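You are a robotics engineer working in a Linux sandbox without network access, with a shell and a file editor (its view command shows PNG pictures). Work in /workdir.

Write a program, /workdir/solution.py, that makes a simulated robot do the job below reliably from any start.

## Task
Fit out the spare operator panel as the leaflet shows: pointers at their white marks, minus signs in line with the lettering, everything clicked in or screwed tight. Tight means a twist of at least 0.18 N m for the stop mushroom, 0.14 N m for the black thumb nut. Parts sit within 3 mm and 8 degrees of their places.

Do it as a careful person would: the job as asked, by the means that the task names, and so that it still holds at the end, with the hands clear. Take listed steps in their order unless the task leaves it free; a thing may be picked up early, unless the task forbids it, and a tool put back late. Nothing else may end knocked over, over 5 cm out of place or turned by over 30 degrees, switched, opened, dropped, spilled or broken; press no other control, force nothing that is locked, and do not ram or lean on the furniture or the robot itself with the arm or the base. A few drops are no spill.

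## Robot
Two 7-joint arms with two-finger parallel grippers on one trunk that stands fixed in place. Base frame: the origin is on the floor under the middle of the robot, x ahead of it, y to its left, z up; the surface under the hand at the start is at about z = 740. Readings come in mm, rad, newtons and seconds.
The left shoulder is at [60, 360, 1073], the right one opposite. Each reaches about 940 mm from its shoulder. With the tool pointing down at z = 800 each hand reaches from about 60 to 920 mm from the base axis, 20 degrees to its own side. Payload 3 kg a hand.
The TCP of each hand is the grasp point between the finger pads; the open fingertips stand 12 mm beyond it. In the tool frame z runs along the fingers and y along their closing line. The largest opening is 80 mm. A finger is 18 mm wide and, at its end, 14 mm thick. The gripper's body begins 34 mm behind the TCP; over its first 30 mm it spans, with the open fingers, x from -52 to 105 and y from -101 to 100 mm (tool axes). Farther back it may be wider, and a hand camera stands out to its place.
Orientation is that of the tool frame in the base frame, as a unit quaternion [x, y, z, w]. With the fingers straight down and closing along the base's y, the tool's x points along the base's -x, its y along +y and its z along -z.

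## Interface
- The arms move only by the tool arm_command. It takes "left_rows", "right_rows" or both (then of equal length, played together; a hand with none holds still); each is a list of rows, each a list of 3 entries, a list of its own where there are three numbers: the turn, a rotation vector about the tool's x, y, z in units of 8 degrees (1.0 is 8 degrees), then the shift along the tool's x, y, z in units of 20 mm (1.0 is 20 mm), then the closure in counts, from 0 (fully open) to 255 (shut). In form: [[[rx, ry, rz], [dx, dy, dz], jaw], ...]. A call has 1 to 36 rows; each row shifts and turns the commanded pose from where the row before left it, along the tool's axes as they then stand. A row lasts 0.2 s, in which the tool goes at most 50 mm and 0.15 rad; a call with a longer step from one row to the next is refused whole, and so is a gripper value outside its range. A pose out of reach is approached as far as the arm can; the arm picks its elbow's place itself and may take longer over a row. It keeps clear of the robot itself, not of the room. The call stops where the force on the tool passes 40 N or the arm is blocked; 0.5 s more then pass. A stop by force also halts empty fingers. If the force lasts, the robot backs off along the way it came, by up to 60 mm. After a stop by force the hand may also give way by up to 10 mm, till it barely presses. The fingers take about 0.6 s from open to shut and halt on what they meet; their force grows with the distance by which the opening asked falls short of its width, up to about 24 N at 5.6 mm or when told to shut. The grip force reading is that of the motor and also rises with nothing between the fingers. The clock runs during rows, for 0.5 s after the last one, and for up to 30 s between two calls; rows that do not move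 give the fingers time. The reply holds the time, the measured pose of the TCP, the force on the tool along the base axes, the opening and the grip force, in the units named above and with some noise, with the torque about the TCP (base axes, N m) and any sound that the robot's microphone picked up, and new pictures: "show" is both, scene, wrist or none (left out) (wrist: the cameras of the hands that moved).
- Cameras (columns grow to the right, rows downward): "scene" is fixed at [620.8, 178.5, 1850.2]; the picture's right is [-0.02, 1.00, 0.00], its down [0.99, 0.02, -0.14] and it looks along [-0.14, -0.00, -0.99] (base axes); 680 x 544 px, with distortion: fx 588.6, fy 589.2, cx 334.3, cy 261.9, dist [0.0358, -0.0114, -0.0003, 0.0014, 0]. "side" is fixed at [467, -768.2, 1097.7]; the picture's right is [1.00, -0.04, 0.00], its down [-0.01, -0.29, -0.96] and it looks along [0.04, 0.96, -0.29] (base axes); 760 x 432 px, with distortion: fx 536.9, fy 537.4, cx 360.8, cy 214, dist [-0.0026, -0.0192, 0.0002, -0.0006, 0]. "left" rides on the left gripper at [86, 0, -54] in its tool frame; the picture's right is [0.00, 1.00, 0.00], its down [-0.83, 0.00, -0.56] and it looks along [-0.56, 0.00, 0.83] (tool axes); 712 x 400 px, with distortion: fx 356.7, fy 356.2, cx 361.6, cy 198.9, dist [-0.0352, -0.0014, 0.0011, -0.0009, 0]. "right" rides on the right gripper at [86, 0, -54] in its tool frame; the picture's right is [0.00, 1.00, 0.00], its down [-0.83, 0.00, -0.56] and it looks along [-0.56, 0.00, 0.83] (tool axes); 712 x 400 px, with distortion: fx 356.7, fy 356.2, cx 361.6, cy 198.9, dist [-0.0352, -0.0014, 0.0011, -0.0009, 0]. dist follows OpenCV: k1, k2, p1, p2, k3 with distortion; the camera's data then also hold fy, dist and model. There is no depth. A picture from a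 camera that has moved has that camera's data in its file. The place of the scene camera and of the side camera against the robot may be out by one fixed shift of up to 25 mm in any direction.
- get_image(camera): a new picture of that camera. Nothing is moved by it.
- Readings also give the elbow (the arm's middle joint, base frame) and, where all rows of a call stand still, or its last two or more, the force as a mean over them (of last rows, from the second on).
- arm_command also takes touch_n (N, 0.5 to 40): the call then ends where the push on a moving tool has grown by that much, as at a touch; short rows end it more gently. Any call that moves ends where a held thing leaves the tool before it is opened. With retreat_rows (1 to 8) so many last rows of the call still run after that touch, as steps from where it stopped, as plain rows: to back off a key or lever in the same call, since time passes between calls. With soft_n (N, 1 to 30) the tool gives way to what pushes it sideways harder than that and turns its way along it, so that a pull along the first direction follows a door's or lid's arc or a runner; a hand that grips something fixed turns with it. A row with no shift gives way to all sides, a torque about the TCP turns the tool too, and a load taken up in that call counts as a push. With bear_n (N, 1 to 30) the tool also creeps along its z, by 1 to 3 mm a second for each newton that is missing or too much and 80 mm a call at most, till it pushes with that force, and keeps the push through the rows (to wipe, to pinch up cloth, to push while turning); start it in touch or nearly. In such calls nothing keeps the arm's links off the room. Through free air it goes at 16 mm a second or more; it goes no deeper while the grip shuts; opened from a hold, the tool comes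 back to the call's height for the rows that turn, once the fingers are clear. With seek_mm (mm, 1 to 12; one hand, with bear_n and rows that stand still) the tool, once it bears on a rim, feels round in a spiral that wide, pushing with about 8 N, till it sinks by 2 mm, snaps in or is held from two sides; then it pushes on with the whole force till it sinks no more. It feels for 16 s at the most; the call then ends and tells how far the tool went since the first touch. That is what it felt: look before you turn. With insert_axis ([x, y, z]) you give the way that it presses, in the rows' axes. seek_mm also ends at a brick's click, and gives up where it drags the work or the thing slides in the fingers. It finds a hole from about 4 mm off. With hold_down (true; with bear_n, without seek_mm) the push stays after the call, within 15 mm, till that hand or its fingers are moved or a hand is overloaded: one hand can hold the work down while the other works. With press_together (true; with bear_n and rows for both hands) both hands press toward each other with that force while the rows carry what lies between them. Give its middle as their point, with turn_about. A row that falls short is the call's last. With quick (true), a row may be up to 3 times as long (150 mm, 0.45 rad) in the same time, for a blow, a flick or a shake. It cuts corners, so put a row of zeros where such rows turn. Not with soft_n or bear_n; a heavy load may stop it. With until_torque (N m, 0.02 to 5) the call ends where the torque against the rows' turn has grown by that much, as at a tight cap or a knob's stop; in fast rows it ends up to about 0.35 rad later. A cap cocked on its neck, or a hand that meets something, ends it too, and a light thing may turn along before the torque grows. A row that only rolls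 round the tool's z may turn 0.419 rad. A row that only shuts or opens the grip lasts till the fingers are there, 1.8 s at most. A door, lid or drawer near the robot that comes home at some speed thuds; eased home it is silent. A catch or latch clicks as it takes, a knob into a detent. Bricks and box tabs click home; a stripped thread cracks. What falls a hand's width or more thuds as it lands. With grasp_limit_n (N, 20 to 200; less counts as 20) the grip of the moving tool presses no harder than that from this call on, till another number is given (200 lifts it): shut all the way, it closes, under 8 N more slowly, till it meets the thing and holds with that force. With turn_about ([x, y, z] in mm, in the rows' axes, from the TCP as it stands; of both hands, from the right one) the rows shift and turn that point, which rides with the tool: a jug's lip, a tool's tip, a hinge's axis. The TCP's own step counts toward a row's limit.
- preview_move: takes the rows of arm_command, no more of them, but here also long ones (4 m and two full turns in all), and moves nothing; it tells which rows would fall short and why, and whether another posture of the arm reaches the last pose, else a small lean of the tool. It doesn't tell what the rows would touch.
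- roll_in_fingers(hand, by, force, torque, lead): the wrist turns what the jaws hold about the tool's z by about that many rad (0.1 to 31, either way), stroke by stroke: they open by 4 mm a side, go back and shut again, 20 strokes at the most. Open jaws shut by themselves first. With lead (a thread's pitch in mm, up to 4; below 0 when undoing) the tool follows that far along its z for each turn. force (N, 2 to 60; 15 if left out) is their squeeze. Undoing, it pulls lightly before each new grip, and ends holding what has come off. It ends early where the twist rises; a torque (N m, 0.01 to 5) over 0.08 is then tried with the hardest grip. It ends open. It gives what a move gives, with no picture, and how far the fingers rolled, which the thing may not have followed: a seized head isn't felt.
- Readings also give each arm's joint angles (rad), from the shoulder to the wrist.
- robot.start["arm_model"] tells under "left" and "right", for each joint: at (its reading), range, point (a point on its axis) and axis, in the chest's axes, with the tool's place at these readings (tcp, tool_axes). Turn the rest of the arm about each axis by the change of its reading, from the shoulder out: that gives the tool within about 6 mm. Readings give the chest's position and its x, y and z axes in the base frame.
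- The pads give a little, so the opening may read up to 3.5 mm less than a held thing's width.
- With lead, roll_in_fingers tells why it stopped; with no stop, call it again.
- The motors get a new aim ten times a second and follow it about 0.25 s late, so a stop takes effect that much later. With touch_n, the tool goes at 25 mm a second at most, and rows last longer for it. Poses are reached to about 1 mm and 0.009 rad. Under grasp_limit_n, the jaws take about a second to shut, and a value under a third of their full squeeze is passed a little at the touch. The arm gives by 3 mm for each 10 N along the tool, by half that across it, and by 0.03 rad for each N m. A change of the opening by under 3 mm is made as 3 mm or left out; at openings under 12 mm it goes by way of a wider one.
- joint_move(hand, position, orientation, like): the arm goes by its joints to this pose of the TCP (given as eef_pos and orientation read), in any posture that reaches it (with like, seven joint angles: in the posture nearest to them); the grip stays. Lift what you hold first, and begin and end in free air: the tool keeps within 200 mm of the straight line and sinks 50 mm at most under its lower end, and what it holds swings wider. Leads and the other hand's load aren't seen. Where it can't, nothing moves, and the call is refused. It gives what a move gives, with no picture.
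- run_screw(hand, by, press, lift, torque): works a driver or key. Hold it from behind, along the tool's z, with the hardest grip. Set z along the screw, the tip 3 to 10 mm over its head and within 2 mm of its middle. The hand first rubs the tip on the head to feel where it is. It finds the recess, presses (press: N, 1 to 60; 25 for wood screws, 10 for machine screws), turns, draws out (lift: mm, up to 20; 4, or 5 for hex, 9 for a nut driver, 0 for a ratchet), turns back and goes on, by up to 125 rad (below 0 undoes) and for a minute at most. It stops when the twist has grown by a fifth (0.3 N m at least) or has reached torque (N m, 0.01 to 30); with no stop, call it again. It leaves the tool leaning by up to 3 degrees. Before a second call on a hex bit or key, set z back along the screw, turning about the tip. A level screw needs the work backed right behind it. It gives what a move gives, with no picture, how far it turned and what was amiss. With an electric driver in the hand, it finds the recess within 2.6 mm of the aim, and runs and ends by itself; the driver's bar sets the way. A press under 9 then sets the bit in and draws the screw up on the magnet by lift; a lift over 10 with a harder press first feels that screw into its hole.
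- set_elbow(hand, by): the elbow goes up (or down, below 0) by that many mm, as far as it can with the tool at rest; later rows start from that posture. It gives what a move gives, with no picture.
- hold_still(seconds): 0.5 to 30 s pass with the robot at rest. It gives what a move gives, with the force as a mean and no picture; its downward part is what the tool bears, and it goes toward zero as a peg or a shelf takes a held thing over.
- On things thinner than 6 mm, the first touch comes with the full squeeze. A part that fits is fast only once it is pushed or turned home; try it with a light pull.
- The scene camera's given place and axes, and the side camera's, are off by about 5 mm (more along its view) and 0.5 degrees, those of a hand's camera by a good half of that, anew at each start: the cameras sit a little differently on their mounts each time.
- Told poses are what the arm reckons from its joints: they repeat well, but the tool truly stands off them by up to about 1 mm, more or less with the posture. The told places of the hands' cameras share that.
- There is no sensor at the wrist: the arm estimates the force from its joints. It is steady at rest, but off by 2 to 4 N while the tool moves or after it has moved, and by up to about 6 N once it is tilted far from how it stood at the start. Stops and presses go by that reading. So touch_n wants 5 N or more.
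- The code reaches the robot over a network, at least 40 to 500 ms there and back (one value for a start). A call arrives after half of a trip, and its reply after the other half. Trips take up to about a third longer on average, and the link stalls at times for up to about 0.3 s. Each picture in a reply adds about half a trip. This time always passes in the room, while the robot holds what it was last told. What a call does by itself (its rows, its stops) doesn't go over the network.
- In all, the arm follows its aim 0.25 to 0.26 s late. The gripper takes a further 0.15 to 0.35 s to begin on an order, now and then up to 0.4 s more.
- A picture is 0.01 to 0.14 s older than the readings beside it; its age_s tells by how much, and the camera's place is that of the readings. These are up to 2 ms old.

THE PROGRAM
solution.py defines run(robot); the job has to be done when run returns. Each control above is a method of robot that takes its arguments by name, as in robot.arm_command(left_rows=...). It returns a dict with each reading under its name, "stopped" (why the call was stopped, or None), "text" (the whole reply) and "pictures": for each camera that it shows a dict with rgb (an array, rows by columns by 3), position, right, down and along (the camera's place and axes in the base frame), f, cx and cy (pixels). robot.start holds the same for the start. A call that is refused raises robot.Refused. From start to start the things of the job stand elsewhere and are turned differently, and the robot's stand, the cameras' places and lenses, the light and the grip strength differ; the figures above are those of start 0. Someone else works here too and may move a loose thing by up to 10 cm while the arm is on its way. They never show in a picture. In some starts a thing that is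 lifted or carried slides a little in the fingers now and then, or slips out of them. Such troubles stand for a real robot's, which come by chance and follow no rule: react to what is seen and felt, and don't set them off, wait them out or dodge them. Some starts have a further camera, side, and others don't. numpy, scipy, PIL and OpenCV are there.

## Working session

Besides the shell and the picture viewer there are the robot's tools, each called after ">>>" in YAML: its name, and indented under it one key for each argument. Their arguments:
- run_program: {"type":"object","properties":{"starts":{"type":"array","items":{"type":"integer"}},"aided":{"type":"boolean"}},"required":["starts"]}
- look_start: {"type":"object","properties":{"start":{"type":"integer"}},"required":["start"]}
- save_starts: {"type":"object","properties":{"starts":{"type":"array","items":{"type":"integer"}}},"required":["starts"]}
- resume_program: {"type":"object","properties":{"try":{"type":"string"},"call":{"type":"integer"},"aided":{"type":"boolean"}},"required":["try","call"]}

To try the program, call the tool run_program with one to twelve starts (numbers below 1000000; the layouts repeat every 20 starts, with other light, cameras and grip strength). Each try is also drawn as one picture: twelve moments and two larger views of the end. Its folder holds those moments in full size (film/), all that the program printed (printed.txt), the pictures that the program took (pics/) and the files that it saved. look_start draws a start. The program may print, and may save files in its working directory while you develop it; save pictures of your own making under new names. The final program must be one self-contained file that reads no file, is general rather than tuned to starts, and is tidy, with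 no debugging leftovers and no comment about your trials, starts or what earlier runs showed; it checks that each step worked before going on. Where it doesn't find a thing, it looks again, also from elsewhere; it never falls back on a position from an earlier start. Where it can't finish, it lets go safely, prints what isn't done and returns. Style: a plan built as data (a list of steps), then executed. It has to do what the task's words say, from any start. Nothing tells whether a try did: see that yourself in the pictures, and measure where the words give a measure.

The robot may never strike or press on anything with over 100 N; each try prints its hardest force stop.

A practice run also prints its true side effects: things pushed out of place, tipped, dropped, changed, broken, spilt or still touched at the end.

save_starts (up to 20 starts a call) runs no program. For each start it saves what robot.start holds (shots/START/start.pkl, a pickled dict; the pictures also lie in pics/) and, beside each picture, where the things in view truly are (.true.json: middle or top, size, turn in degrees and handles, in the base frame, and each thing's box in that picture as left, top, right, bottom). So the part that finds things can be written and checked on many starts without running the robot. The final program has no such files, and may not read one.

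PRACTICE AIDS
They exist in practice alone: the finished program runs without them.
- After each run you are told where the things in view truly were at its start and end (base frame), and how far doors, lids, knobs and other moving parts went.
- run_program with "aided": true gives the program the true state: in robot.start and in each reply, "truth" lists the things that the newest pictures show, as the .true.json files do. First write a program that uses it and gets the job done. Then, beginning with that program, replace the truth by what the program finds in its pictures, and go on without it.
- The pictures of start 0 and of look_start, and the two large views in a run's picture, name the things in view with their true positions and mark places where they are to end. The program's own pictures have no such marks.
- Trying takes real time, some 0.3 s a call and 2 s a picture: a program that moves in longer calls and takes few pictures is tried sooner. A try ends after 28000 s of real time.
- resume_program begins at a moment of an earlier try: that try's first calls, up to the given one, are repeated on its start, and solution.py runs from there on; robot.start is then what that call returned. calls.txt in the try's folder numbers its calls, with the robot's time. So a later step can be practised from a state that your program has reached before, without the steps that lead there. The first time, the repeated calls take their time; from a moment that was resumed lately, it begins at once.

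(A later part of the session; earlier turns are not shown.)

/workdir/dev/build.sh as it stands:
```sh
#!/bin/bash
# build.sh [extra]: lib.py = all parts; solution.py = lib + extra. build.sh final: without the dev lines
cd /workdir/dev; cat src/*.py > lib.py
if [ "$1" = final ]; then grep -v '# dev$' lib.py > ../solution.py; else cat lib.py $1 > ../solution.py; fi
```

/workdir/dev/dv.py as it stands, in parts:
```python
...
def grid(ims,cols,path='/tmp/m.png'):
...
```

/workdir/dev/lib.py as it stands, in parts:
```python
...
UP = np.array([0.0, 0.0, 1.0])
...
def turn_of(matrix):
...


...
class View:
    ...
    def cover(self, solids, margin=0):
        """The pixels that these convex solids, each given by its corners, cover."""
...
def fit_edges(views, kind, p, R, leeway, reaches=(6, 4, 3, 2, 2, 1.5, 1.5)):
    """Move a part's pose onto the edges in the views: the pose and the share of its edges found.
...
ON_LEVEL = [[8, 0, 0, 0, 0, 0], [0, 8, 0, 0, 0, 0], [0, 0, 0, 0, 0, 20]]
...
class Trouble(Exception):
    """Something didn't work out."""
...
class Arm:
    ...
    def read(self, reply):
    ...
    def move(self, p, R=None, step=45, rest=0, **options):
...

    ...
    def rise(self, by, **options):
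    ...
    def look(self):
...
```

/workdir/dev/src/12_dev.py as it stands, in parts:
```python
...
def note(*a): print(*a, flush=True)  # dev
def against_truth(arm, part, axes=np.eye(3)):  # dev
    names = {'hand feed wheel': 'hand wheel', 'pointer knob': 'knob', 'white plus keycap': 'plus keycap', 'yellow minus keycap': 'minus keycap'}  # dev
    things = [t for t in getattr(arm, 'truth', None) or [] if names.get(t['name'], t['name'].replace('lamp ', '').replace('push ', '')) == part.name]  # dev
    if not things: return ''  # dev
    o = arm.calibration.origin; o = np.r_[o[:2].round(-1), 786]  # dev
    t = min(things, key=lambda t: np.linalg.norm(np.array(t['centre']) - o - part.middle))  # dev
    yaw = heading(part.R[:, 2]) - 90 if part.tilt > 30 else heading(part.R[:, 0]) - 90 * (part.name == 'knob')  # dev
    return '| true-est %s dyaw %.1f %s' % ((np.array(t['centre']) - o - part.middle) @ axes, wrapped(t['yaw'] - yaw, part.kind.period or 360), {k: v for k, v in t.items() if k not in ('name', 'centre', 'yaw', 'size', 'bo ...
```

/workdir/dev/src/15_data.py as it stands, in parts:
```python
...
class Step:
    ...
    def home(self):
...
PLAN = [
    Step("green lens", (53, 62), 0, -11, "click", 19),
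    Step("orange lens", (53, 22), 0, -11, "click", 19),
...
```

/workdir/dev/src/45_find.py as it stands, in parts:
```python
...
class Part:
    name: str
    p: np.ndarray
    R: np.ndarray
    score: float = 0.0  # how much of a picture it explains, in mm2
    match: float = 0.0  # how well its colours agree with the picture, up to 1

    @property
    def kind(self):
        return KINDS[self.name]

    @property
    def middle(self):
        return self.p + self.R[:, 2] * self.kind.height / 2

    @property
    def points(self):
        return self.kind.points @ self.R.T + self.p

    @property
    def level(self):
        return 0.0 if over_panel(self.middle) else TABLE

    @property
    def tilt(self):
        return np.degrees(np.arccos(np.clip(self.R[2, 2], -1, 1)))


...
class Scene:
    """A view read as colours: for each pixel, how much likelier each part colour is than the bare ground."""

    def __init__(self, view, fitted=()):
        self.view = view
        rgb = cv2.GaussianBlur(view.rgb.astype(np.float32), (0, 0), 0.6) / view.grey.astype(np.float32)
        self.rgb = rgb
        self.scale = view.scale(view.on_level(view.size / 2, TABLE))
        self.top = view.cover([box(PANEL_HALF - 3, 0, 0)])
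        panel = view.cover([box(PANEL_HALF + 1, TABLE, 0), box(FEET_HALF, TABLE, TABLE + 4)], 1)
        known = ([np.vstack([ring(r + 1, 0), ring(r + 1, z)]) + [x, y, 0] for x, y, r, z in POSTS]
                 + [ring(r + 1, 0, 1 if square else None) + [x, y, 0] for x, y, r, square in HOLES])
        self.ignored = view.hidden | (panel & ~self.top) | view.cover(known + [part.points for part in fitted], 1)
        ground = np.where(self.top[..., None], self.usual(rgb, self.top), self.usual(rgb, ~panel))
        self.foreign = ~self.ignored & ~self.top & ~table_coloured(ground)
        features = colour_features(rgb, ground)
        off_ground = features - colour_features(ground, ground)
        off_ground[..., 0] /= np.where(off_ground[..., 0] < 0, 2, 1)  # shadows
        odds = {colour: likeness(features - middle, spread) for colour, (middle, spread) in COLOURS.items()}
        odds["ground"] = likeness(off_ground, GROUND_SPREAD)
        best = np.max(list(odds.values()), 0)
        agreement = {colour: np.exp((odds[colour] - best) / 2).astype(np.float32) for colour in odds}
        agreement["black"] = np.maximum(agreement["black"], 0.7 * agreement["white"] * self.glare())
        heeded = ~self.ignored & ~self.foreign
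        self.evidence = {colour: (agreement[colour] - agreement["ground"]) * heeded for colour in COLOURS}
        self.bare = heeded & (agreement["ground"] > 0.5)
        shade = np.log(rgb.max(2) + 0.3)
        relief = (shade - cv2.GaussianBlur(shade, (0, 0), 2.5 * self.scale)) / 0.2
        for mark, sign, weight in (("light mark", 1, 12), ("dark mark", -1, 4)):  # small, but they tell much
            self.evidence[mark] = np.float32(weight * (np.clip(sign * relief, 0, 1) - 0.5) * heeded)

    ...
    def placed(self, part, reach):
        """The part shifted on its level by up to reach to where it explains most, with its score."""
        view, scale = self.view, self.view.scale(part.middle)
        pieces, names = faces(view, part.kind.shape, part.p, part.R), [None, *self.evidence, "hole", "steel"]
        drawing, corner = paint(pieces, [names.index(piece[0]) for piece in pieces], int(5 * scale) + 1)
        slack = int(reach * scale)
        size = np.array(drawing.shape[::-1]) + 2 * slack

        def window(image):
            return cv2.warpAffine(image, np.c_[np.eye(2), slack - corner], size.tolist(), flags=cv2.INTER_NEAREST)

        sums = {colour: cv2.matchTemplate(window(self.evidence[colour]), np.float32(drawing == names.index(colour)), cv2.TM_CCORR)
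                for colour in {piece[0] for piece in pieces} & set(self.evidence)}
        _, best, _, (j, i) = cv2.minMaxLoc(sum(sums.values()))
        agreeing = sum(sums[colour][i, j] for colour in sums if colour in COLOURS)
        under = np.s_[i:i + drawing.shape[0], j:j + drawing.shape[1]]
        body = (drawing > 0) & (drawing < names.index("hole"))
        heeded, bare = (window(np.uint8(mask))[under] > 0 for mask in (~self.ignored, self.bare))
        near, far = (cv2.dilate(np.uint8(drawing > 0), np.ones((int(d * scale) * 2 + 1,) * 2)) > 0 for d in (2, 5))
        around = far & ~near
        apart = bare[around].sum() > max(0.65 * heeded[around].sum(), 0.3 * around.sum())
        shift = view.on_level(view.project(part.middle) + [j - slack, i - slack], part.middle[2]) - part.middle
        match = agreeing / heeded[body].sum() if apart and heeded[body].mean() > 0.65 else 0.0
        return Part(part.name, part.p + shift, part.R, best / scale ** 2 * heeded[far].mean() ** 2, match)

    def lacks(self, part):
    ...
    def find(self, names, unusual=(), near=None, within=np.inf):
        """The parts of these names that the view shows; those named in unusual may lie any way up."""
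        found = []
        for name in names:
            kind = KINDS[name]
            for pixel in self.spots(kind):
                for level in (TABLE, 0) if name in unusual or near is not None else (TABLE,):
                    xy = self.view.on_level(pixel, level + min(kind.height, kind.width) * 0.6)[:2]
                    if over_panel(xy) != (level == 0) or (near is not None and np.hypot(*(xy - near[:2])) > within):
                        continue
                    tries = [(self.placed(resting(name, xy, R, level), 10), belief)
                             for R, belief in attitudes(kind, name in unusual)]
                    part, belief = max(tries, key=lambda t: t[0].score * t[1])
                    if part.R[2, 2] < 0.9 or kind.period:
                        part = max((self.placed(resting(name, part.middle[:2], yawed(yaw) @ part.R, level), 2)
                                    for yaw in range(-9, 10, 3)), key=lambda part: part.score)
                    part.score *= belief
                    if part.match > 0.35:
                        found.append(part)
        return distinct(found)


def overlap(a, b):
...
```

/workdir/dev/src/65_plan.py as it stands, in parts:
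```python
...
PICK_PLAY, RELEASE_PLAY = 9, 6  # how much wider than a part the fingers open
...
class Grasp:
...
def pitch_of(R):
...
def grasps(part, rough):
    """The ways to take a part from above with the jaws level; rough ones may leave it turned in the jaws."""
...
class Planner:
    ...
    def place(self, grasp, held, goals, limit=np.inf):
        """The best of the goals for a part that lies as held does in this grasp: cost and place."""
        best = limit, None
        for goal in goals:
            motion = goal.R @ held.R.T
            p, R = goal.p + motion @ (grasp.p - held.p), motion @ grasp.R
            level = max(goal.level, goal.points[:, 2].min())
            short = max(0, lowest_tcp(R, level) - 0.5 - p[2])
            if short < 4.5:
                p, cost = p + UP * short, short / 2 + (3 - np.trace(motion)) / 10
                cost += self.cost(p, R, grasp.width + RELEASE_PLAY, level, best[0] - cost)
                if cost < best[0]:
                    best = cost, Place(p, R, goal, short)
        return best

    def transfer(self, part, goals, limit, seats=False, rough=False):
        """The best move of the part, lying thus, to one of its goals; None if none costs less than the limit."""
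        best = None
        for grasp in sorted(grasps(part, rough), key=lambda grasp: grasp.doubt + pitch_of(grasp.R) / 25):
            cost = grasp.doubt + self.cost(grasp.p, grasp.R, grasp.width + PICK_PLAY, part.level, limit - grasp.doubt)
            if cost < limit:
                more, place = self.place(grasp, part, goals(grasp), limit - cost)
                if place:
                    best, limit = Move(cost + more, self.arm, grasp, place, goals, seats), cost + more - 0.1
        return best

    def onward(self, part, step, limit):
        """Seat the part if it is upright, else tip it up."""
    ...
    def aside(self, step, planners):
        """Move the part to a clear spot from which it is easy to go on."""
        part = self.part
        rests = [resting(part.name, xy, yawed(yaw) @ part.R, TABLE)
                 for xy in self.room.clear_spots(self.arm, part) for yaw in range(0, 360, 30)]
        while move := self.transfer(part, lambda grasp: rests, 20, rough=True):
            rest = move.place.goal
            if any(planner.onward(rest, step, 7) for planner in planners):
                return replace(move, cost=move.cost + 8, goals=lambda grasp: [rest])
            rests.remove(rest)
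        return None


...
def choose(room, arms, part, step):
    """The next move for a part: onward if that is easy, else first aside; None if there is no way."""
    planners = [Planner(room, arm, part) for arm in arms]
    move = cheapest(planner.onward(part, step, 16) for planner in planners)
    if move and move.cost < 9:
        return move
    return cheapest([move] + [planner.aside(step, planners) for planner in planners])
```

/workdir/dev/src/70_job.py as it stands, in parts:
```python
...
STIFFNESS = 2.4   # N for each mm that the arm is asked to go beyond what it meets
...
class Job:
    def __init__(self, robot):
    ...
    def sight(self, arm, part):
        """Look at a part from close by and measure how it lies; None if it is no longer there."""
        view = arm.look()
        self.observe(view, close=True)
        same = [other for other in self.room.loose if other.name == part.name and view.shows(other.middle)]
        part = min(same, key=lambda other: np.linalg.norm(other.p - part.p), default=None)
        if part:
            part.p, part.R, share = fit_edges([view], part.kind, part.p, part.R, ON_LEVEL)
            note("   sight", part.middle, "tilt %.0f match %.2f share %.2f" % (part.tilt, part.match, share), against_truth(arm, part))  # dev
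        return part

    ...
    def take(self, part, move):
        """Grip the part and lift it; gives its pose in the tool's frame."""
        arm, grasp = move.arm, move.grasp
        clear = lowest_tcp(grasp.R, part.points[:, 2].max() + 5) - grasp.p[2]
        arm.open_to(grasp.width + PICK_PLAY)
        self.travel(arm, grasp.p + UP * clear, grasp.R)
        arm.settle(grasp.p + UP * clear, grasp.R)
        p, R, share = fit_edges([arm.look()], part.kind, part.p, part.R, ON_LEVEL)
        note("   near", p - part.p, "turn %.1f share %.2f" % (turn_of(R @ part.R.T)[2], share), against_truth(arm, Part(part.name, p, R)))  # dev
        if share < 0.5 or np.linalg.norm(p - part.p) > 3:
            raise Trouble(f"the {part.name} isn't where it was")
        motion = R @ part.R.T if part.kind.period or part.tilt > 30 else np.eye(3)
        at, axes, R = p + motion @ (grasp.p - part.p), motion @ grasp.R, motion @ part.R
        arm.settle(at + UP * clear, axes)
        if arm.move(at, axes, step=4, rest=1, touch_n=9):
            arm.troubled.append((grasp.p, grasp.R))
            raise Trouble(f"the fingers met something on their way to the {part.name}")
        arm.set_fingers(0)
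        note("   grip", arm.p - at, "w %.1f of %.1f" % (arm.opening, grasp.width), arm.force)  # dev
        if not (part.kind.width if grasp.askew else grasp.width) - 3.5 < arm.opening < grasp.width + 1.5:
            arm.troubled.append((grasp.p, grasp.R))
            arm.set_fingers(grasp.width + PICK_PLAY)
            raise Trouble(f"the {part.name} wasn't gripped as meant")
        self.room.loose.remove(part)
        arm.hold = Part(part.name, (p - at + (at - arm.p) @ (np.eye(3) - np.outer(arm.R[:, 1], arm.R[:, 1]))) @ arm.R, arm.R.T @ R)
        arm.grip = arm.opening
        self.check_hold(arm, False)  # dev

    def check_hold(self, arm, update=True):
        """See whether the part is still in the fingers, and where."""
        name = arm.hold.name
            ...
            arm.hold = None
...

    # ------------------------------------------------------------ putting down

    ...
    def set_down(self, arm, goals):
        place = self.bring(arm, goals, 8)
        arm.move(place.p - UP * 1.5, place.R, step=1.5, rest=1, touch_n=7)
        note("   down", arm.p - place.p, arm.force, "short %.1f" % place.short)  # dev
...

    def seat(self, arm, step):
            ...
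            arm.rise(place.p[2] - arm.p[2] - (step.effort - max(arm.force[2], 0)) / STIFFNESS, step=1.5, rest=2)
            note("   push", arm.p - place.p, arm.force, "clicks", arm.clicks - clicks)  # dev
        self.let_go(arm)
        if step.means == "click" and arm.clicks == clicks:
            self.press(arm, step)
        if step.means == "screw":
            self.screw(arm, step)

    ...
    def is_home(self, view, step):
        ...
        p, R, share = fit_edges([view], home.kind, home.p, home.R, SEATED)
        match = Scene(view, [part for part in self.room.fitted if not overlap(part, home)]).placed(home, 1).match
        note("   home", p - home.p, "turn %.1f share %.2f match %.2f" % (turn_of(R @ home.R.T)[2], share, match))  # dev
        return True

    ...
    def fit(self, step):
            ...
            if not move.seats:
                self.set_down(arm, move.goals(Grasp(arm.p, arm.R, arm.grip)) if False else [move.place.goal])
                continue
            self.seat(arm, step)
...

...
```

```bash
cd /workdir; cut -c1-170 runs/017_start0/printed.txt | sed "s/{'tilt/{/; s/'foot_top_z'//" | head -90; echo; cut -c1-170 runs/017_start3/printed.txt | sed "s/{'tilt/{/; s/'foot_top_z'//" | head -60
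```

```text
calibrated left [579.5 100.6 786. ] -0.05 0.08
calibrated right [581.6  98.4 786.1] -0.05 0.08
survey 19 parts
STEP green lens (53, 62) attempt 0 t 101.0
  move left [202.6 320.4 -34.8] cost 8.8 yaw -0 pitch -0 w 29 doubt 0.0 -> [-250.  -264.   -33.9] pitch 0
   sight [202.5 321.2 -34.8] tilt 94 match 0.88 share 0.82 | true-est [ 0.5 -0.2 -0.2] dyaw 12.2 {': 94, : [735.0, 766.0]}
  move left [202.5 321.2 -34.8] cost 8.8 yaw -1 pitch -0 w 29 doubt 0.0 -> [-250.3 -264.   -33.9] pitch 0
   near [0.1 0.2 0. ] turn 0.1 share 0.71 | true-est [ 0.5 -0.5 -0.2] dyaw 12.1 {': 94, : [735.0, 766.0]}
   grip [ 0.  -0.2  0.1] w 27.1 of 28.6 [0.1 0.3 0.2]
   hold [-0.9 -0.  -0.3] [-0.  -8.9 -0. ] share 0.62 w 27.1 | true-est [-0.4  0.7 -0.8] dyaw -2.9 {': 89, : [737.0, 767.0]}
   hold [ 1.3 -0.3 -1.4] [-0.  -3.7  0. ] share 0.50 w 27.1 | true-est [-0.1  0.9 -0.6] dyaw -2.6 {': 89, : [745.0, 775.0]}
   stopped: stopped in row 8 (left hand): the force on the tool changed by as much as was asked; the c [-249.4 -250.   -33.4] [ 0.9  0.6 -0.3]
   down [ 0.6  0.1 -0.5] [ 0.9  0.6 -0.3] short 0.0
  move right [-250.  -250.   -34.8] cost 4.9 yaw 89 pitch -40 w 22 doubt 0.0 -> [ -14. -146.    0.] pitch 54
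   sight [-249.1 -247.3  -34.8] tilt 94 match 0.88 share 1.00 | true-est [ 0.1  0.3 -0.2] dyaw 10.3 {': 94, : [735.0, 766.0]}
  move right [-249.1 -247.3  -34.8] cost 4.9 yaw 89 pitch -40 w 22 doubt 0.0 -> [ -14. -146.    0.] pitch 54
   near [0.3 0.3 0. ] turn 0.1 share 0.81 | true-est [-0.2  0.  -0.2] dyaw 10.1 {': 94, : [735.0, 766.0]}
   grip [0.2 0.4 0.3] w 21.1 of 22.0 [ 1.7 -0.8  2.7]
   hold [ 1.4 -0.9 -2.4] [-0.  -1.9  0. ] share 0.67 w 21.1 | true-est [ 1.2 -0.6 -1.4] dyaw 15.1 {': 93, : [739.0, 766.0]}
   hold [ 0.6 -0.2 -2.3] [-0.  -0.4 -0. ] share 0.62 w 21.1 | true-est [ 1.2 -0.  -3.7] dyaw -167.9 {': 2, : [794.0, 823.0]}
   down [-0.9 -0.4 -0.7] [ 2.3 -1.5  0.6] short 0.0
  move left [ -14. -146.   14.] cost 0.5 yaw -195 pitch -0 w 22 doubt 0.0 -> [ 53.  62. -11.] pitch 0
   sight [ -12.8 -149.2   14. ] tilt 0 match 0.97 share 0.75 | true-est [-0.2  0.2  0. ] dyaw -68.4 {': 0, : [786.0, 814.0]}
  move left [ -12.8 -149.2   14. ] cost 0.5 yaw 5 pitch -0 w 22 doubt 0.0 -> [ 53.  62. -11.] pitch 0
   sight [ -13.  -149.2   14. ] tilt 0 match 0.98 share 0.94 | true-est [-0.   0.2 -0. ] dyaw -67.5 {': 0, : [786.0, 814.0]}
  move left [ -13.  -149.2   14. ] cost 0.5 yaw 4 pitch -0 w 22 doubt 0.0 -> [ 53.  62. -11.] pitch 0
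   near [-0.1 -0.3  0. ] turn -0.6 share 0.92 | true-est [ 0.   0.4 -0. ] dyaw -66.9 {': 0, : [786.0, 814.0]}
   grip [ 0.3  0.4 -0.3] w 20.4 of 22.0 [-1.2  0.1 -0.5]
   hold [ 1.5  0.6 -1.8] [-0.  -1.7 -0. ] share 0.94 w 20.4 | true-est [-0.1  0.1 -0. ] dyaw -67.5 {': 0, : [786.0, 814.0]}
   hold [-0.7  0.5  0.2] [ 0.  -0.4  0. ] share 0.72 w 20.4 | true-est [-0.7  0.4 -0.4] dyaw -68.0 {': 0, : [795.0, 823.0]}
   in [ 0.2 -0.1  2.6] [-0.2  0.   0.4] underside -8.4 short 0.0
    ['heard: snap']
   push [ 0.1 -0.5  1. ] [-7.5  1.5 21.2] clicks 1
   home [0.4 0.2 0.2] turn 1.0 share 0.93 match 0.00
STEP orange lens (53, 22) attempt 0 t 278.4
  move right [-180.9   71.7  -34.8] cost 8.8 yaw -216 pitch -0 w 22 doubt 0.0 -> [-286.3   83.2  -33.9] pitch 0
   sight [-180.4   70.5  -34.8] tilt 94 match 0.90 share 0.74 | true-est [-0.6  0.5 -0.2] dyaw 10.8 {': 94, : [735.0, 766.0]}
  move right [-180.4   70.5  -34.8] cost 8.8 yaw -215 pitch -0 w 22 doubt 0.0 -> [-286.5   83.   -33.9] pitch 0
   near [0.3 0.1 0. ] turn -0.6 share 0.81 | true-est [-0.9  0.5 -0.2] dyaw 11.4 {': 94, : [735.0, 766.0]}
   grip [-0.2  0.   0.2] w 20.6 of 22.0 [ 0.6 -1.2  1.6]
   hold [ 1.2  0.1 -1. ] [0.  1.2 0. ] share 0.93 w 20.6 | true-est [-0.4  0.8 -0.8] dyaw 11.4 {': 94, : [737.0, 767.0]}
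   hold [-0.9  0.2  0.1] [ 0.  1. -0.] share 0.91 w 20.6 | true-est [-0.9  0.7 -0.7] dyaw 12.5 {': 94, : [745.0, 775.0]}
   down [-0.   0.  -0.8] [ 3.  -2.3  4.7] short 0.0
  move left [-275.    75.   -34.8] cost 4.9 yaw -35 pitch -40 w 22 doubt 0.0 -> [ -8. 143.   0.] pitch 54
   sight [-276.5   75.3  -34.8] tilt 94 match 0.88 share 0.85 | true-est [ 0.5 -0.3 -0.2] dyaw 10.5 {': 94, : [735.0, 766.0]}
  move left [-276.5   75.3  -34.8] cost 4.9 yaw -33 pitch -40 w 22 doubt 0.0 -> [ -8. 143.   0.] pitch 54
   near [ 0.4 -0.4  0. ] turn -0.1 share 0.88 | true-est [ 0.1  0.2 -0.2] dyaw 10.6 {': 94, : [735.0, 766.0]}
   grip [-0.1 -0.1 -0. ] w 20.9 of 22.0 [-0.7 -0.1  0.2]
   hold [ 1.   0.3 -0.9] [-0.   0.7  0. ] share 0.88 w 20.9 | true-est [-0.1  0.4  0.1] dyaw 10.6 {': 94, : [736.0, 766.0]}
   hold [-1.9  0.1  0.2] [ 0.   4.4 -0. ] share 0.45 w 20.9 | true-est [-0.6  0.6 -0.7] dyaw -158.8 {': 0, : [795.0, 823.0]}
   down [-0.9 -0.3 -0.7] [-0.1  0.2  1.6] short 0.0
  move left [ -8. 143.  14.] cost 0.6 yaw -45 pitch -0 w 22 doubt 0.0 -> [ 53.  22. -11.] pitch 0
   sight [ -9.1 143.7  14. ] tilt 0 match 0.98 share 0.97 | true-est [0.1 0.3 0. ] dyaw 157.1 {': 0, : [786.0, 814.0]}
  move left [ -9.1 143.7  14. ] cost 0.6 yaw -61 pitch -0 w 22 doubt 0.0 -> [ 53.  22. -11.] pitch 0
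   near [0.1 0.4 0. ] turn -3.3 share 0.88 | true-est [ 0.  -0.1  0. ] dyaw 160.5 {': 0, : [786.0, 814.0]}
   grip [-0.9  0.2  0. ] w 20.9 of 22.0 [-0.8 -1.  -0.7]
   hold [ 1.5  0.  -1.9] [-0. -2. -0.] share 0.99 w 20.9 | true-est [-0.1  0.7 -0. ] dyaw 157.1 {': 0, : [786.0, 814.0]}
   hold [-0.6 -0.3  0.1] [-0.  -0.6  0. ] share 0.85 w 20.9 | true-est [-0.5 -0.8 -0.6] dyaw 156.9 {': 0, : [794.0, 822.0]}
   in [-0.2  0.3  2.2] [ 1.3 -0.2 -0.6] underside -8.8 short 0.0
    ['heard: snap']
   push [0.2 0.2 0.5] [-7.2  2.3 18.6] clicks 1
   home [-0.   0.1  1.6] turn -0.5 share 0.88 match 0.00
STEP green button (-60, 135) attempt 0 t 443.3
  move left [ 42.5 335.9 -32.5] cost 0.6 yaw 0 pitch -0 w 30 doubt 0.0 -> [-60. 135. -12.] pitch 0
   sight [ 41.1 335.2 -32.5] tilt 0 match 0.83 share 0.69 | true-est [ 0.9 -0.2 -0.5] dyaw -145.9 {': 0, : [740.0, 767.0]}
  move left [ 41.1 335.2 -32.5] cost 0.6 yaw 2 pitch -0 w 30 doubt 0.0 -> [-60. 135. -12.] pitch 0
   near [0.6 0.2 0. ] turn 1.1 share 0.62 | true-est [ 0.2 -0.4 -0.5] dyaw -147.0 {': 0, : [740.0, 767.0]}
   grip [0.2 0.4 0.3] w 28.8 of 30.0 [0.4 1.1 0. ]
   hold [-0.7  0.5  0.9] [-0.   0.8  0. ] share 0.86 w 28.8 | true-est [-0.3  0.2 -0.5] dyaw -145.9 {': 0, : [740.0, 767.0]}
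   hold [-0.9  1.   0.8] [0.  0.9 0. ] share 0.80 w 28.8 | true-est [-0.2  1.2 -0.3] dyaw -145.7 {': 0, : [794.0, 821.0]}
   in [ 0.1 -0.3  2.4] [ 0.1 -1.  -0.6] underside -9.6 short 0.0
    ['heard: snap']
   push [ 0.4 -0.5  0.1] [-6.1 -4.1 21.8] clicks 1
   home [ 1.1  0.2 -1.8] turn -0.5 share 0.76 match 0.00
STEP knob (-1, 66) attempt 0 t 491.2
  move left [-47.5 293.5 -36.4] cost 1.1 yaw 15 pitch -0 w 20 doubt 0.0 -> [-1. 66.  2.] pitch 0
   sight [-47.7 293.6 -36.4] tilt 0 match 0.83 share 0.81 | true-est [-0.3 -0.6 -0.6] dyaw 1.9 {': 0, : [740.0, 759.0]}
  move left [-47.7 293.6 -36.4] cost 1.1 yaw 11 pitch -0 w 20 doubt 0.0 -> [-1. 66.  2.] pitch 0
   near [ 0.4 -0.   0. ] turn 1.6 share 0.70 | true-est [-0.7 -0.5 -0.6] dyaw 0.3 {': 0, : [740.0, 759.0]}
   grip [-0.5  0.3  0.5] w 19.4 of 20.0 [-0.1  0.5  0.2]
   hold [-1.2  0.9  1.3] [-0.   1.5  0. ] share 0.82 w 19.4 | true-est [ 0.4  1.2 -0.5] dyaw 0.3 {': 0, : [740.0, 759.0]}
   hold [-0.9  0.8  1.9] [-0.   1.1 -0. ] share 0.83 w 19.4 | true-est [1.  0.3 0.1] dyaw 0.7 {': 0, : [808.0, 828.0]}
   in [ 0.6 -0.6  2.2] [ 0.1 -0.8 -0.1] underside 4.2 short 0.0
    ['heard: snap']
   push [ 1.4 -0.4 -2. ] [-4.   0.7 20. ] clicks 1
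   home [0.6 0.  0. ] turn -0.9 share 0.74 match 0.00
STEP minus keycap (37, -82) attempt 0 t 535.7
  move right [-160.1 -150.8  -36. ] cost 0.8 yaw 18 pitch -0 w 20 doubt 0.0 -> [ 37.  -82.   -8.2] pitch 0
   sight [-160.6 -151.2  -36. ] tilt 0 match 0.85 share 0.77 | true-est [ 0.6  0.2 -0. ] dyaw -0.2 {': 0, : [740.0, 760.0]}
  move right [-160.6 -151.2  -36. ] cost 0.8 yaw 19 pitch -0 w 20 doubt 0.0 -> [ 37.  -82.   -8.2] pitch 0

calibrated left [627.9  50.  784.8] 0.01 0.11
calibrated right [631.2  49.7 785. ] -0.01 0.08
survey 19 parts
STEP green lens (53, 62) attempt 0 t 92.6
  move left [-42.3 425.6 -34.8] cost 4.9 yaw -90 pitch -40 w 22 doubt 0.0 -> [ -8. 143.   0.] pitch 54
   sight [-43.2 424.5 -34.8] tilt 94 match 0.91 share 0.90 | true-est [ 0.2 -1.5 -0.2] dyaw 11.0 {': 94, : [735.0, 766.0]}
  move left [-43.2 424.5 -34.8] cost 5.8 yaw -84 pitch -40 w 22 doubt 0.0 -> [ -8. 143.   0.] pitch 54
   near [ 0.5 -0.6  0. ] turn 0.7 share 0.80 | true-est [-0.5 -0.9 -0.2] dyaw 10.4 {': 94, : [735.0, 766.0]}
   grip [-0.6  0.2  0.3] w 21.0 of 22.0 [-0.7  2.8  2.3]
   hold [ 1.8 -1.  -2.9] [-0.  -2.2  0. ] share 0.73 w 21.0 | true-est [-0.  -2.1 -2.5] dyaw 16.4 {': 92, : [740.0, 766.0]}
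   hold [-5.4 -0.7  2. ] [0.  3.5 0. ] share 0.58 w 21.0 | true-est [ 1.8 -1.5 -3.8] dyaw -170.8 {': 3, : [794.0, 823.0]}
   down [ 0.2  0.2 -0. ] [-1.5  0.3  3.1] short 0.0
  move left [ -8. 143.  14.] cost 0.5 yaw -60 pitch -0 w 22 doubt 0.0 -> [ 53.  62. -11.] pitch 0
   sight [-11.4 145.8  14. ] tilt 0 match 0.97 share 0.82 | true-est [ 0.4  0.2 -0. ] dyaw 127.2 {': 0, : [786.0, 814.0]}
  move left [-11.4 145.8  14. ] cost 0.5 yaw 2 pitch -0 w 22 doubt 0.0 -> [ 53.  62. -11.] pitch 0
   sight [-11.4 145.2  14. ] tilt 0 match 0.98 share 0.91 | true-est [0.4 0.8 0. ] dyaw 128.2 {': 0, : [786.0, 814.0]}
  move left [-11.4 145.2  14. ] cost 0.5 yaw 1 pitch -0 w 22 doubt 0.0 -> [ 53.  62. -11.] pitch 0
   near [0.2 0.3 0. ] turn -0.1 share 0.85 | true-est [0.2 0.5 0. ] dyaw 128.3 {': 0, : [786.0, 814.0]}
   grip [-0.6  0.3 -0.3] w 21.0 of 22.0 [ 0.1 -0.7  2. ]
   hold [ 1.6  0.7 -1.7] [-0.  -2.4 -0. ] share 0.94 w 21.0 | true-est [-0.3  1.2  0. ] dyaw 128.2 {': 0, : [786.0, 814.0]}
   hold [ 2.   0.2 -1.4] [-0.  -1.5  0. ] share 0.84 w 21.0 | true-est [0.4 0.4 0.2] dyaw 127.8 {': 0, : [794.0, 823.0]}
   stopped: stopped in row 6 (left hand): the force on the tool changed by as much as was asked; the c [52.2 61.6 21.9] [ 0.4  3.7 -0.6]
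   in [-0.1 -0.4  8.2] [ 0.4  3.7 -0.6] underside -2.8 short 0.0
    ['heard: snap']
   push [-0.  -0.7  0.9] [-4.5  3.7 14.3] clicks 1
   home [ 0.6 -0.   0.3] turn -0.7 share 0.96 match 0.00
STEP orange lens (53, 22) attempt 0 t 186.2
  move left [ 24.1 295.  -34.8] cost 5.1 yaw -81 pitch 20 w 22 doubt 0.0 -> [ -8. 143.   0.] pitch 74
   sight [ 24.3 295.  -34.8] tilt 94 match 0.89 share 0.89 | true-est [-0.3  1.  -0.2] dyaw 10.6 {': 94, : [735.0, 766.0]}
  move left [ 24.3 295.  -34.8] cost 5.1 yaw -80 pitch 20 w 22 doubt 0.0 -> [ -8. 143.   0.] pitch 74
   near [ 1.1 -0.1  0. ] turn 3.1 share 0.73 | true-est [-0.7  1.2 -0.2] dyaw 7.5 {': 94, : [735.0, 766.0]}
   grip [-0.6  0.1  0.7] w 20.6 of 22.0 [ 0.9 -0.4 -0.5]
   hold [ 0.3 -0.8  0.1] [0.  1.3 0. ] share 0.86 w 20.6 | true-est [ 0.9 -2.  -0.2] dyaw 8.5 {': 95, : [735.0, 767.0]}
   hold [-0.9  0.7 -0.5] [-0.  -1.3  0. ] share 0.86 w 20.6 | true-est [-2.8  1.3 -1.3] dyaw -154.0 {': 1, : [792.0, 821.0]}
   stopped: stopped in row 8 (left hand): the force on the tool changed by as much as was asked; the c [-10.7 147.5  19.6] [-0.3 -3.3  1.6]
   down [-0.2  0.   1.8] [-0.3 -3.3  1.6] short 0.0
  move left [ -8. 143.  14.] cost 0.6 yaw -60 pitch -0 w 22 doubt 0.0 -> [ 53.  22. -11.] pitch 0
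   sight [-10.4 144.9  14. ] tilt 0 match 0.98 share 0.93 | true-est [-0.6  0.1 -0. ] dyaw 148.2 {': 0, : [786.0, 814.0]}
  move left [-10.4 144.9  14. ] cost 0.5 yaw -62 pitch -0 w 22 doubt 0.0 -> [ 53.  22. -11.] pitch 0
   near [0.2 0.3 0. ] turn -6.3 share 0.88 | true-est [-0.8 -0.2 -0. ] dyaw 154.4 {': 0, : [786.0, 814.0]}
   grip [ 0.4 -0.7  0.4] w 20.3 of 22.0 [ 0.9  0.4 -0.6]
   hold [ 1.6 -0.8 -1.6] [ 0.  -2.7  0. ] share 0.98 w 20.3 | true-est [ 0.2 -0.8 -0. ] dyaw 148.2 {': 0, : [786.0, 814.0]}
   hold [-0.5 -0.7  0.1] [ 0.  -0.6 -0. ] share 0.73 w 20.3 | true-est [-0.7 -1.3 -0.7] dyaw 147.9 {': 0, : [794.0, 822.0]}
   stopped: stopped in row 7 (left hand): the force on the tool changed by as much as was asked; the c [53.7 21.3 23.4] [1.7 2.4 0.4]
   in [0.5 0.1 9. ] [1.7 2.4 0.4] underside -2.0 short 0.0
   stopped: stopped in row 3 (left hand): it sank and bears again, or is held from two sides; the comm [53.8 21.5 16.3] [-1.2  1.5  3.4]
   seek [0.6 0.3 1.9] [-1.2  1.5  3.4] [3.316, -3.316]
the left tool went since the first touch: [0.3, 0.2, -7.1]
chest position: [-0.1, -0.0, 1073.0]
chest axes: [[1.0, 0.0, 0.0], [0.0, 1.0, 0.0], [0.0, 0.0, 1.0]]
stopped in row 3 (left hand): it sank and bears again, or is held from two sides; the commanded pose is now the measured one
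   push [1.  0.3 1.7] [-7.3  4.7 17.2] clicks 0
    ['heard: snap']
   press [ 0.2 -0.   1.6] [-7.9  4.4 21.6]
   home [0.1 0.  1.1] turn 0.4 share 0.84 match 0.00
STEP green button (-60, 135) attempt 0 t 296.6
  move right [-228.5   88.1  -32.5] cost 0.5 yaw 0 pitch -0 w 30 doubt 0.0 -> [-60. 135. -12.] pitch 0
   sight [-227.4   92.2  -32.5] tilt 0 match 0.74 share 0.56 | true-est [ 0.4 -0.2 -0.5] dyaw 83.5 {': 0, : [740.0, 767.0]}
  move right [-227.4   92.2  -32.5] cost 0.5 yaw 2 pitch -0 w 30 doubt 0.0 -> [-60. 135. -12.] pitch 0
   near [-0.3  0.1  0. ] turn -0.8 share 0.46 | true-est [ 0.6 -0.2 -0.5] dyaw 84.2 {': 0, : [740.0, 767.0]}
```

View /workdir/runs/017_start0/film.png

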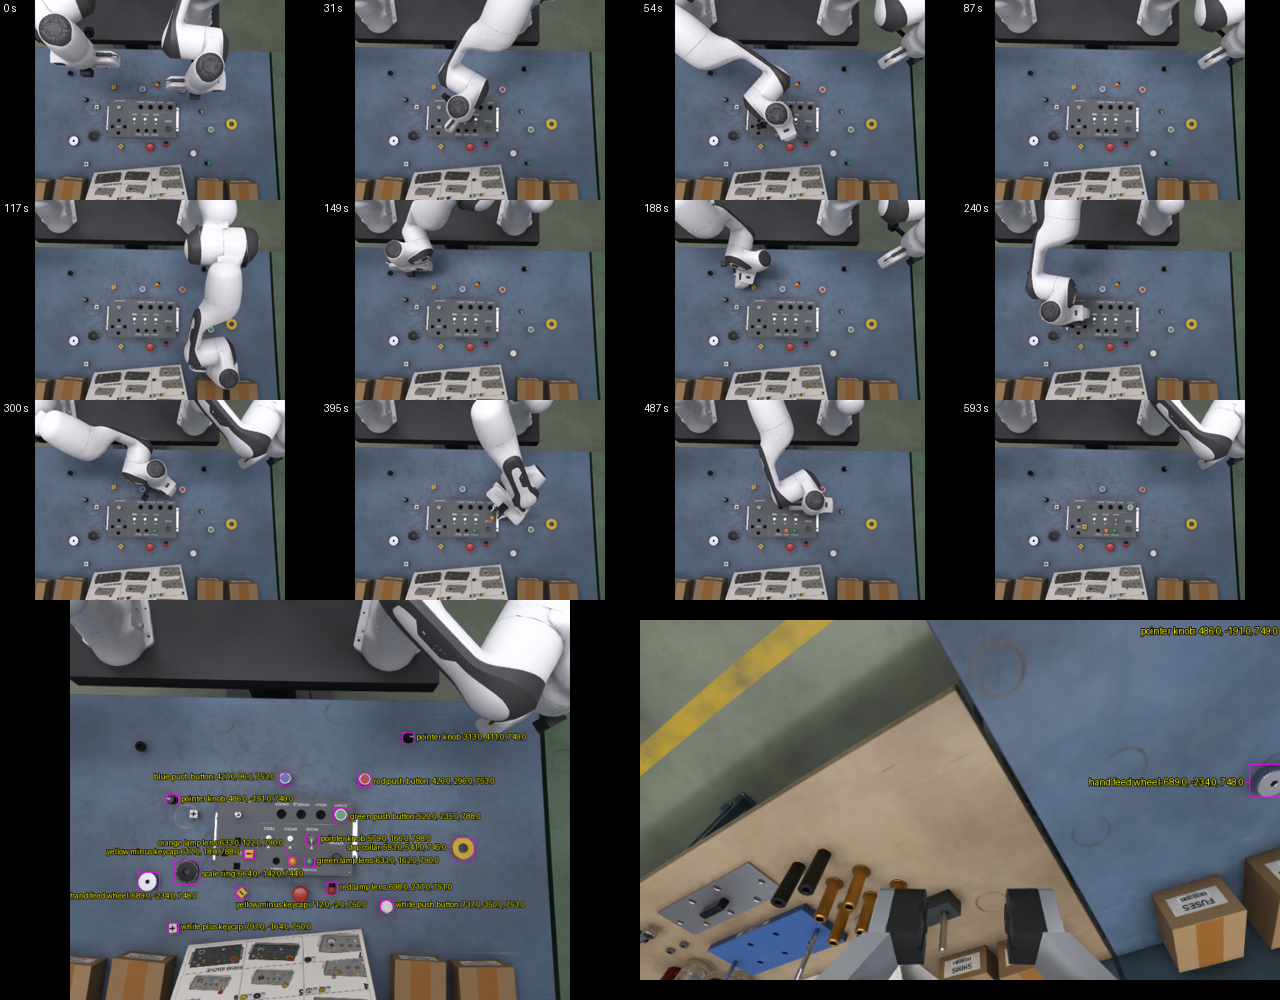

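```bash
cd /workdir; ls runs/017_start3/pics | tail -12; python - <<'EOF'
import sys; sys.path.insert(0,'dev')
from dv import *
fs=sorted(glob.glob('runs/017_start3/pics/*.png'))
f0=sorted(glob.glob('runs/017_start0/pics/*.png'))
print(len(fs),len(f0))
grid([np.array(Image.open(f).convert('RGB')) for f in [fs[-2],fs[-1],fs[25],fs[26],fs[27],fs[28]]],2)
EOF
```

```text
254_right.json
254_right.png
260_right.json
260_right.png
262_right.json
262_right.png
268_right.json
268_right.png
270_right.json
270_right.png
275_right.json
275_right.png
60 67
```

View /tmp/m.png

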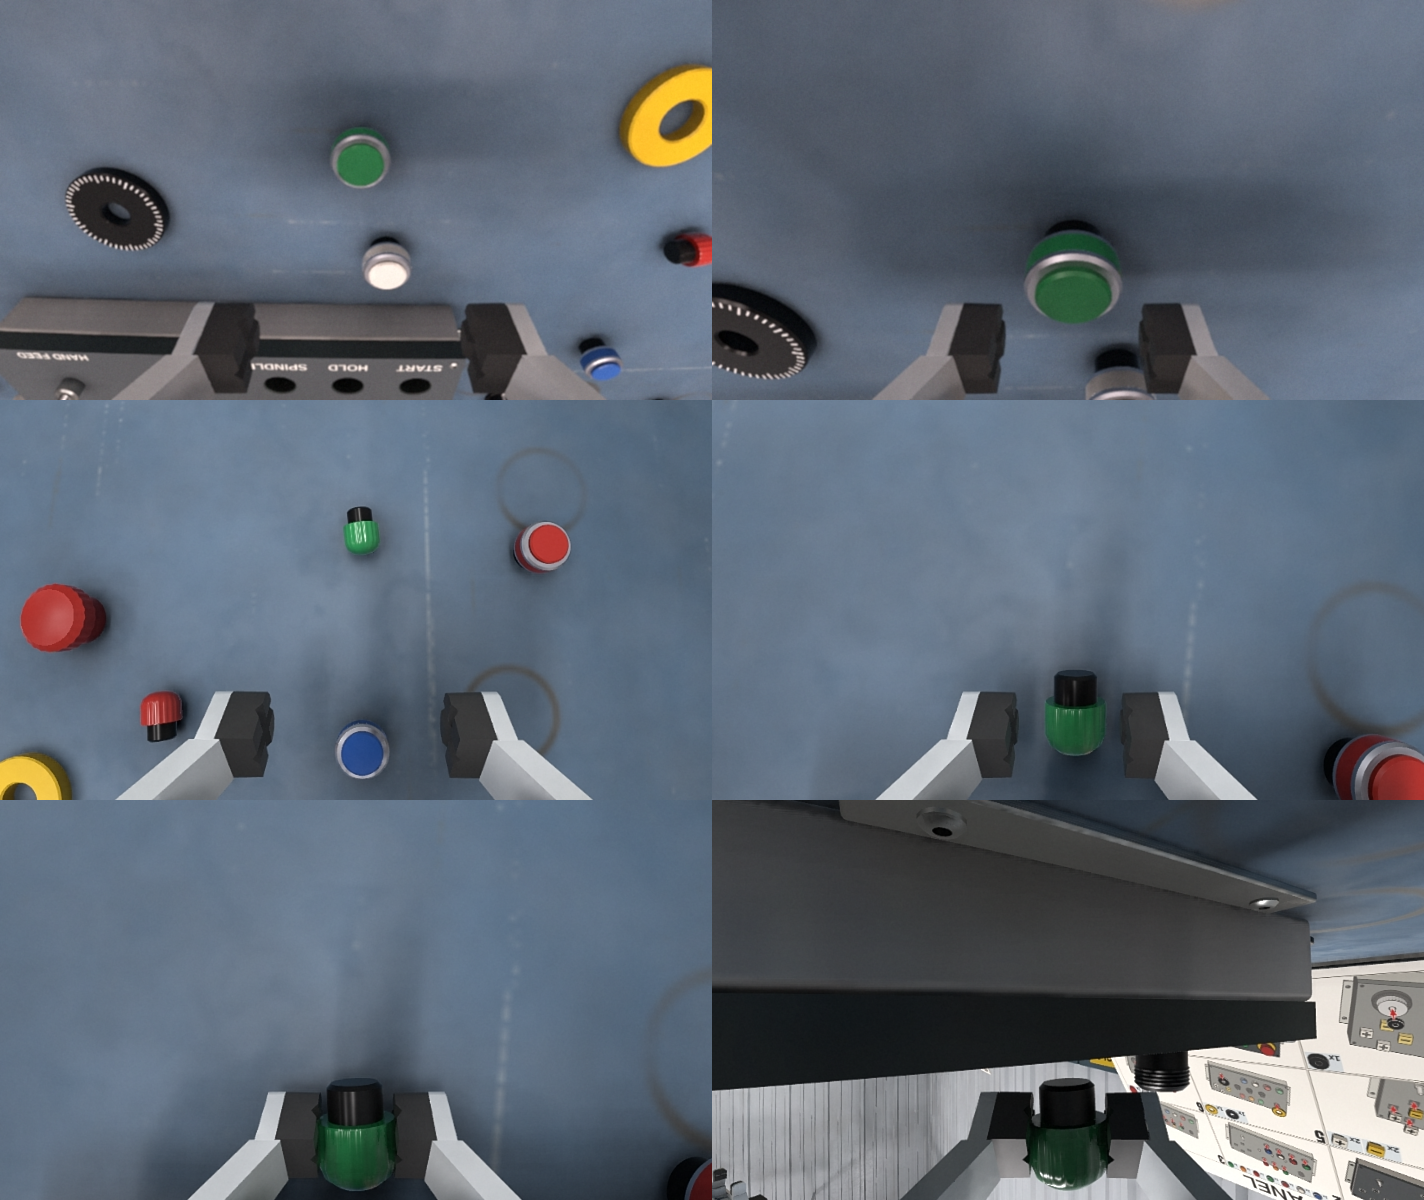

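```bash
cd /workdir/dev; python - <<'EOF'
s=open('src/45_find.py').read()
s=s.replace('''    match: float = 0.0  # how well its colours agree with the picture, up to 1
''','''    match: float = 0.0  # how well its colours agree with the picture, up to 1
    apart: bool = True  # it shows whole, with bare ground around it
''')
s=s.replace('''    def __init__(self, view, fitted=()):
        self.view = view
''','''    def __init__(self, view, fitted=(), heed=None):
        """The panel's holes and posts and the fitted parts are ignored, except at the place to heed."""
        self.view = view
''')
s=s.replace('''        self.ignored = view.hidden | (panel & ~self.top) | view.cover(known + [part.points for part in fitted], 1)
''','''        known = [solid for solid in known + [part.points for part in fitted]
                 if heed is None or np.hypot(*(solid.mean(0)[:2] - heed)) > 5]
        self.ignored = view.hidden | (panel & ~self.top) | view.cover(known, 1)
''')
s=s.replace('''        apart = bare[around].sum() > max(0.65 * heeded[around].sum(), 0.3 * around.sum())
''','''        apart = bare[around].sum() > max(0.65 * heeded[around].sum(), 0.3 * around.sum()) and heeded[body].mean() > 0.65
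''')
s=s.replace('''        match = agreeing / heeded[body].sum() if apart and heeded[body].mean() > 0.65 else 0.0
        return Part(part.name, part.p + shift, part.R, best / scale ** 2 * heeded[far].mean() ** 2, match)
''','''        score = best / scale ** 2 * heeded[far].mean() ** 2
        return Part(part.name, part.p + shift, part.R, score, agreeing / max(heeded[body].sum(), 1), apart)
''')
s=s.replace("if part.match > 0.35:","if part.match > 0.35 and part.apart:")
open('src/45_find.py','w').write(s)

s=open('src/15_data.py').read()
s=s.replace('0, -11, "click", 19','0, -10.3, "click", 21').replace('"click", 19','"click", 20')
open('src/15_data.py','w').write(s)

s=open('src/65_plan.py').read()
s=s.replace('''                p, cost = p + UP * short, short / 2 + (3 - np.trace(motion)) / 10
''','''                p, cost = p + UP * short, short / 2 + (3 - np.trace(motion)) / 10 + np.linalg.norm(p - grasp.p) / 1000
''')
s=s.replace('''        best = None
        for grasp in sorted(grasps(part, rough), key=lambda grasp: grasp.doubt + pitch_of(grasp.R) / 25):
            cost = grasp.doubt + self.cost(grasp.p, grasp.R, grasp.width + PICK_PLAY, part.level, limit - grasp.doubt)
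''','''        def detour(grasp):
            return grasp.doubt + (3 - np.trace(self.arm.R.T @ grasp.R)) / 12 + np.linalg.norm(grasp.p - self.arm.p) / 1000

        best = None
        for grasp in sorted(grasps(part, rough), key=lambda grasp: detour(grasp) + pitch_of(grasp.R) / 25):
            cost = detour(grasp)
            cost += self.cost(grasp.p, grasp.R, grasp.width + PICK_PLAY, part.level, limit - cost)
''')
s=s.replace("planner.onward(rest, step, 7)","planner.onward(rest, step, 8)").replace("move.cost < 9:","move.cost < 10:")
open('src/65_plan.py','w').write(s)

s=open('src/70_job.py').read()
s=s.replace('''        p, R, share = fit_edges([arm.look()], part.kind, part.p, part.R, ON_LEVEL)
        note("   near", p - part.p, "turn %.1f share %.2f" % (turn_of(R @ part.R.T)[2], share), against_truth(arm, Part(part.name, p, R)))  # dev
        if share < 0.5 or np.linalg.norm(p - part.p) > 3:
''','''        view = arm.look()
        seen = Scene(view, self.room.fitted).placed(part, 8)
        p, R, share = fit_edges([view], part.kind, part.p, part.R, ON_LEVEL)
        keep("near", arm, view, part)  # dev
        note("   near", p - part.p, "turn %.1f share %.2f match %.2f" % (turn_of(R @ part.R.T)[2], share, seen.match), seen.p - part.p, against_truth(arm, Part(part.name, p, R)))  # dev
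        if seen.match < 0.25 or np.linalg.norm(seen.p - part.p) > 4 or np.linalg.norm(p - part.p) > 3:
''')
s=s.replace('''        self.check_hold(arm, False)  # dev
''','')
a=s.index('    def check_hold('); b=s.index('    # ------------------------------------------------------------ putting down')
s=s[:a]+'''    def check_hold(self, arm):
        """See whether the part is still in the fingers, and where."""
        name = arm.hold.name
        if arm.opening < 0.5 * arm.grip:
            arm.hold = None
            self.astray.add(name)
            raise Trouble(f"the {name} slipped out of the fingers")
        view, held, line = arm.look(), arm.held, arm.R[:, 1]
        ray = (held.middle - view.eye) / np.linalg.norm(held.middle - view.eye)
        leeway = [np.r_[3 * np.cross(line, ray), 0, 0, 0], np.r_[line, 0, 0, 0], np.r_[0, 0, 0, 3 * line]]
        p, R, share = fit_edges([view], held.kind, held.p, held.R, leeway, (12, 8, 6, 4, 3, 2, 2, 1.5))
        keep("hold", arm, view, held)  # dev
        note("   hold", (p + R[:, 2] * held.kind.height / 2 - held.middle) @ arm.R, turn_of(R @ held.R.T) @ arm.R, "share %.2f w %.1f" % (share, arm.opening), against_truth(arm, held, arm.R))  # dev

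'''+s[b:]
s=s.replace("arm.move(place.p - UP * 1.5, place.R, step=1.5, rest=1, touch_n=7)","arm.move(place.p - UP * 2.5, place.R, step=1.5, rest=1, touch_n=7)")
s=s.replace('''            note("   push", arm.p - place.p, arm.force, "clicks", arm.clicks - clicks)  # dev
''','''            note("   push", arm.p - place.p, arm.force, "clicks", arm.clicks - clicks)  # dev
            if arm.clicks == clicks and arm.force[2] < step.effort + 4:
                arm.rise((arm.force[2] - step.effort - 6) / STIFFNESS, step=1.5, rest=2)
                note("   push more", arm.p - place.p, arm.force, "clicks", arm.clicks - clicks)  # dev
''')
s=s.replace('''        match = Scene(view, [part for part in self.room.fitted if not overlap(part, home)]).placed(home, 1).match
''','''        match = Scene(view, self.room.fitted, step.xy).placed(home, 1).match
        keep("home", self.active, view, home)  # dev
''')
s=s.replace('''"turn %.1f share %.2f match %.2f" % (turn_of(R @ home.R.T)[2], share, match))''','''"turn %.1f share %.2f match %.2f" % (turn_of(R @ home.R.T)[2], share, match), against_truth(self.active, home))''')
s=s.replace('''                self.set_down(arm, move.goals(Grasp(arm.p, arm.R, arm.grip)) if False else [move.place.goal])
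''','''                self.set_down(arm, [move.place.goal])
''')
s=s.replace('''            part.p, part.R, share = fit_edges([view], part.kind, part.p, part.R, ON_LEVEL)
''','''            part.p, part.R, share = fit_edges([view], part.kind, part.p, part.R, ON_LEVEL)
            keep("sight", arm, view, part)  # dev
''')
open('src/70_job.py','w').write(s)
s=open('src/12_dev.py').read()
s=s.replace('''{k: v for k, v in t.items() if k not in ('name', 'centre', 'yaw', 'size', 'box', 'handles')})''',''' 'tilt %d' % t['tilt'])''')
s+='''KEPT = []  # dev
def keep(tag, arm, view, part):  # dev
    import pickle  # dev
    c = arm.calibration  # dev
    KEPT.append((tag, arm.side, list(view.picture["position"]), view.opening, (c.mount, c.origin, c.yaw, c.grey), part.name, part.p.copy(), part.R.copy(), getattr(arm, 'truth', None), arm.reply["time"]))  # dev
    pickle.dump(KEPT, open('kept.pkl', 'wb'))  # dev
'''
open('src/12_dev.py','w').write(s)
EOF
./build.sh; python -c "import lib"
```

```text
(no output)
```

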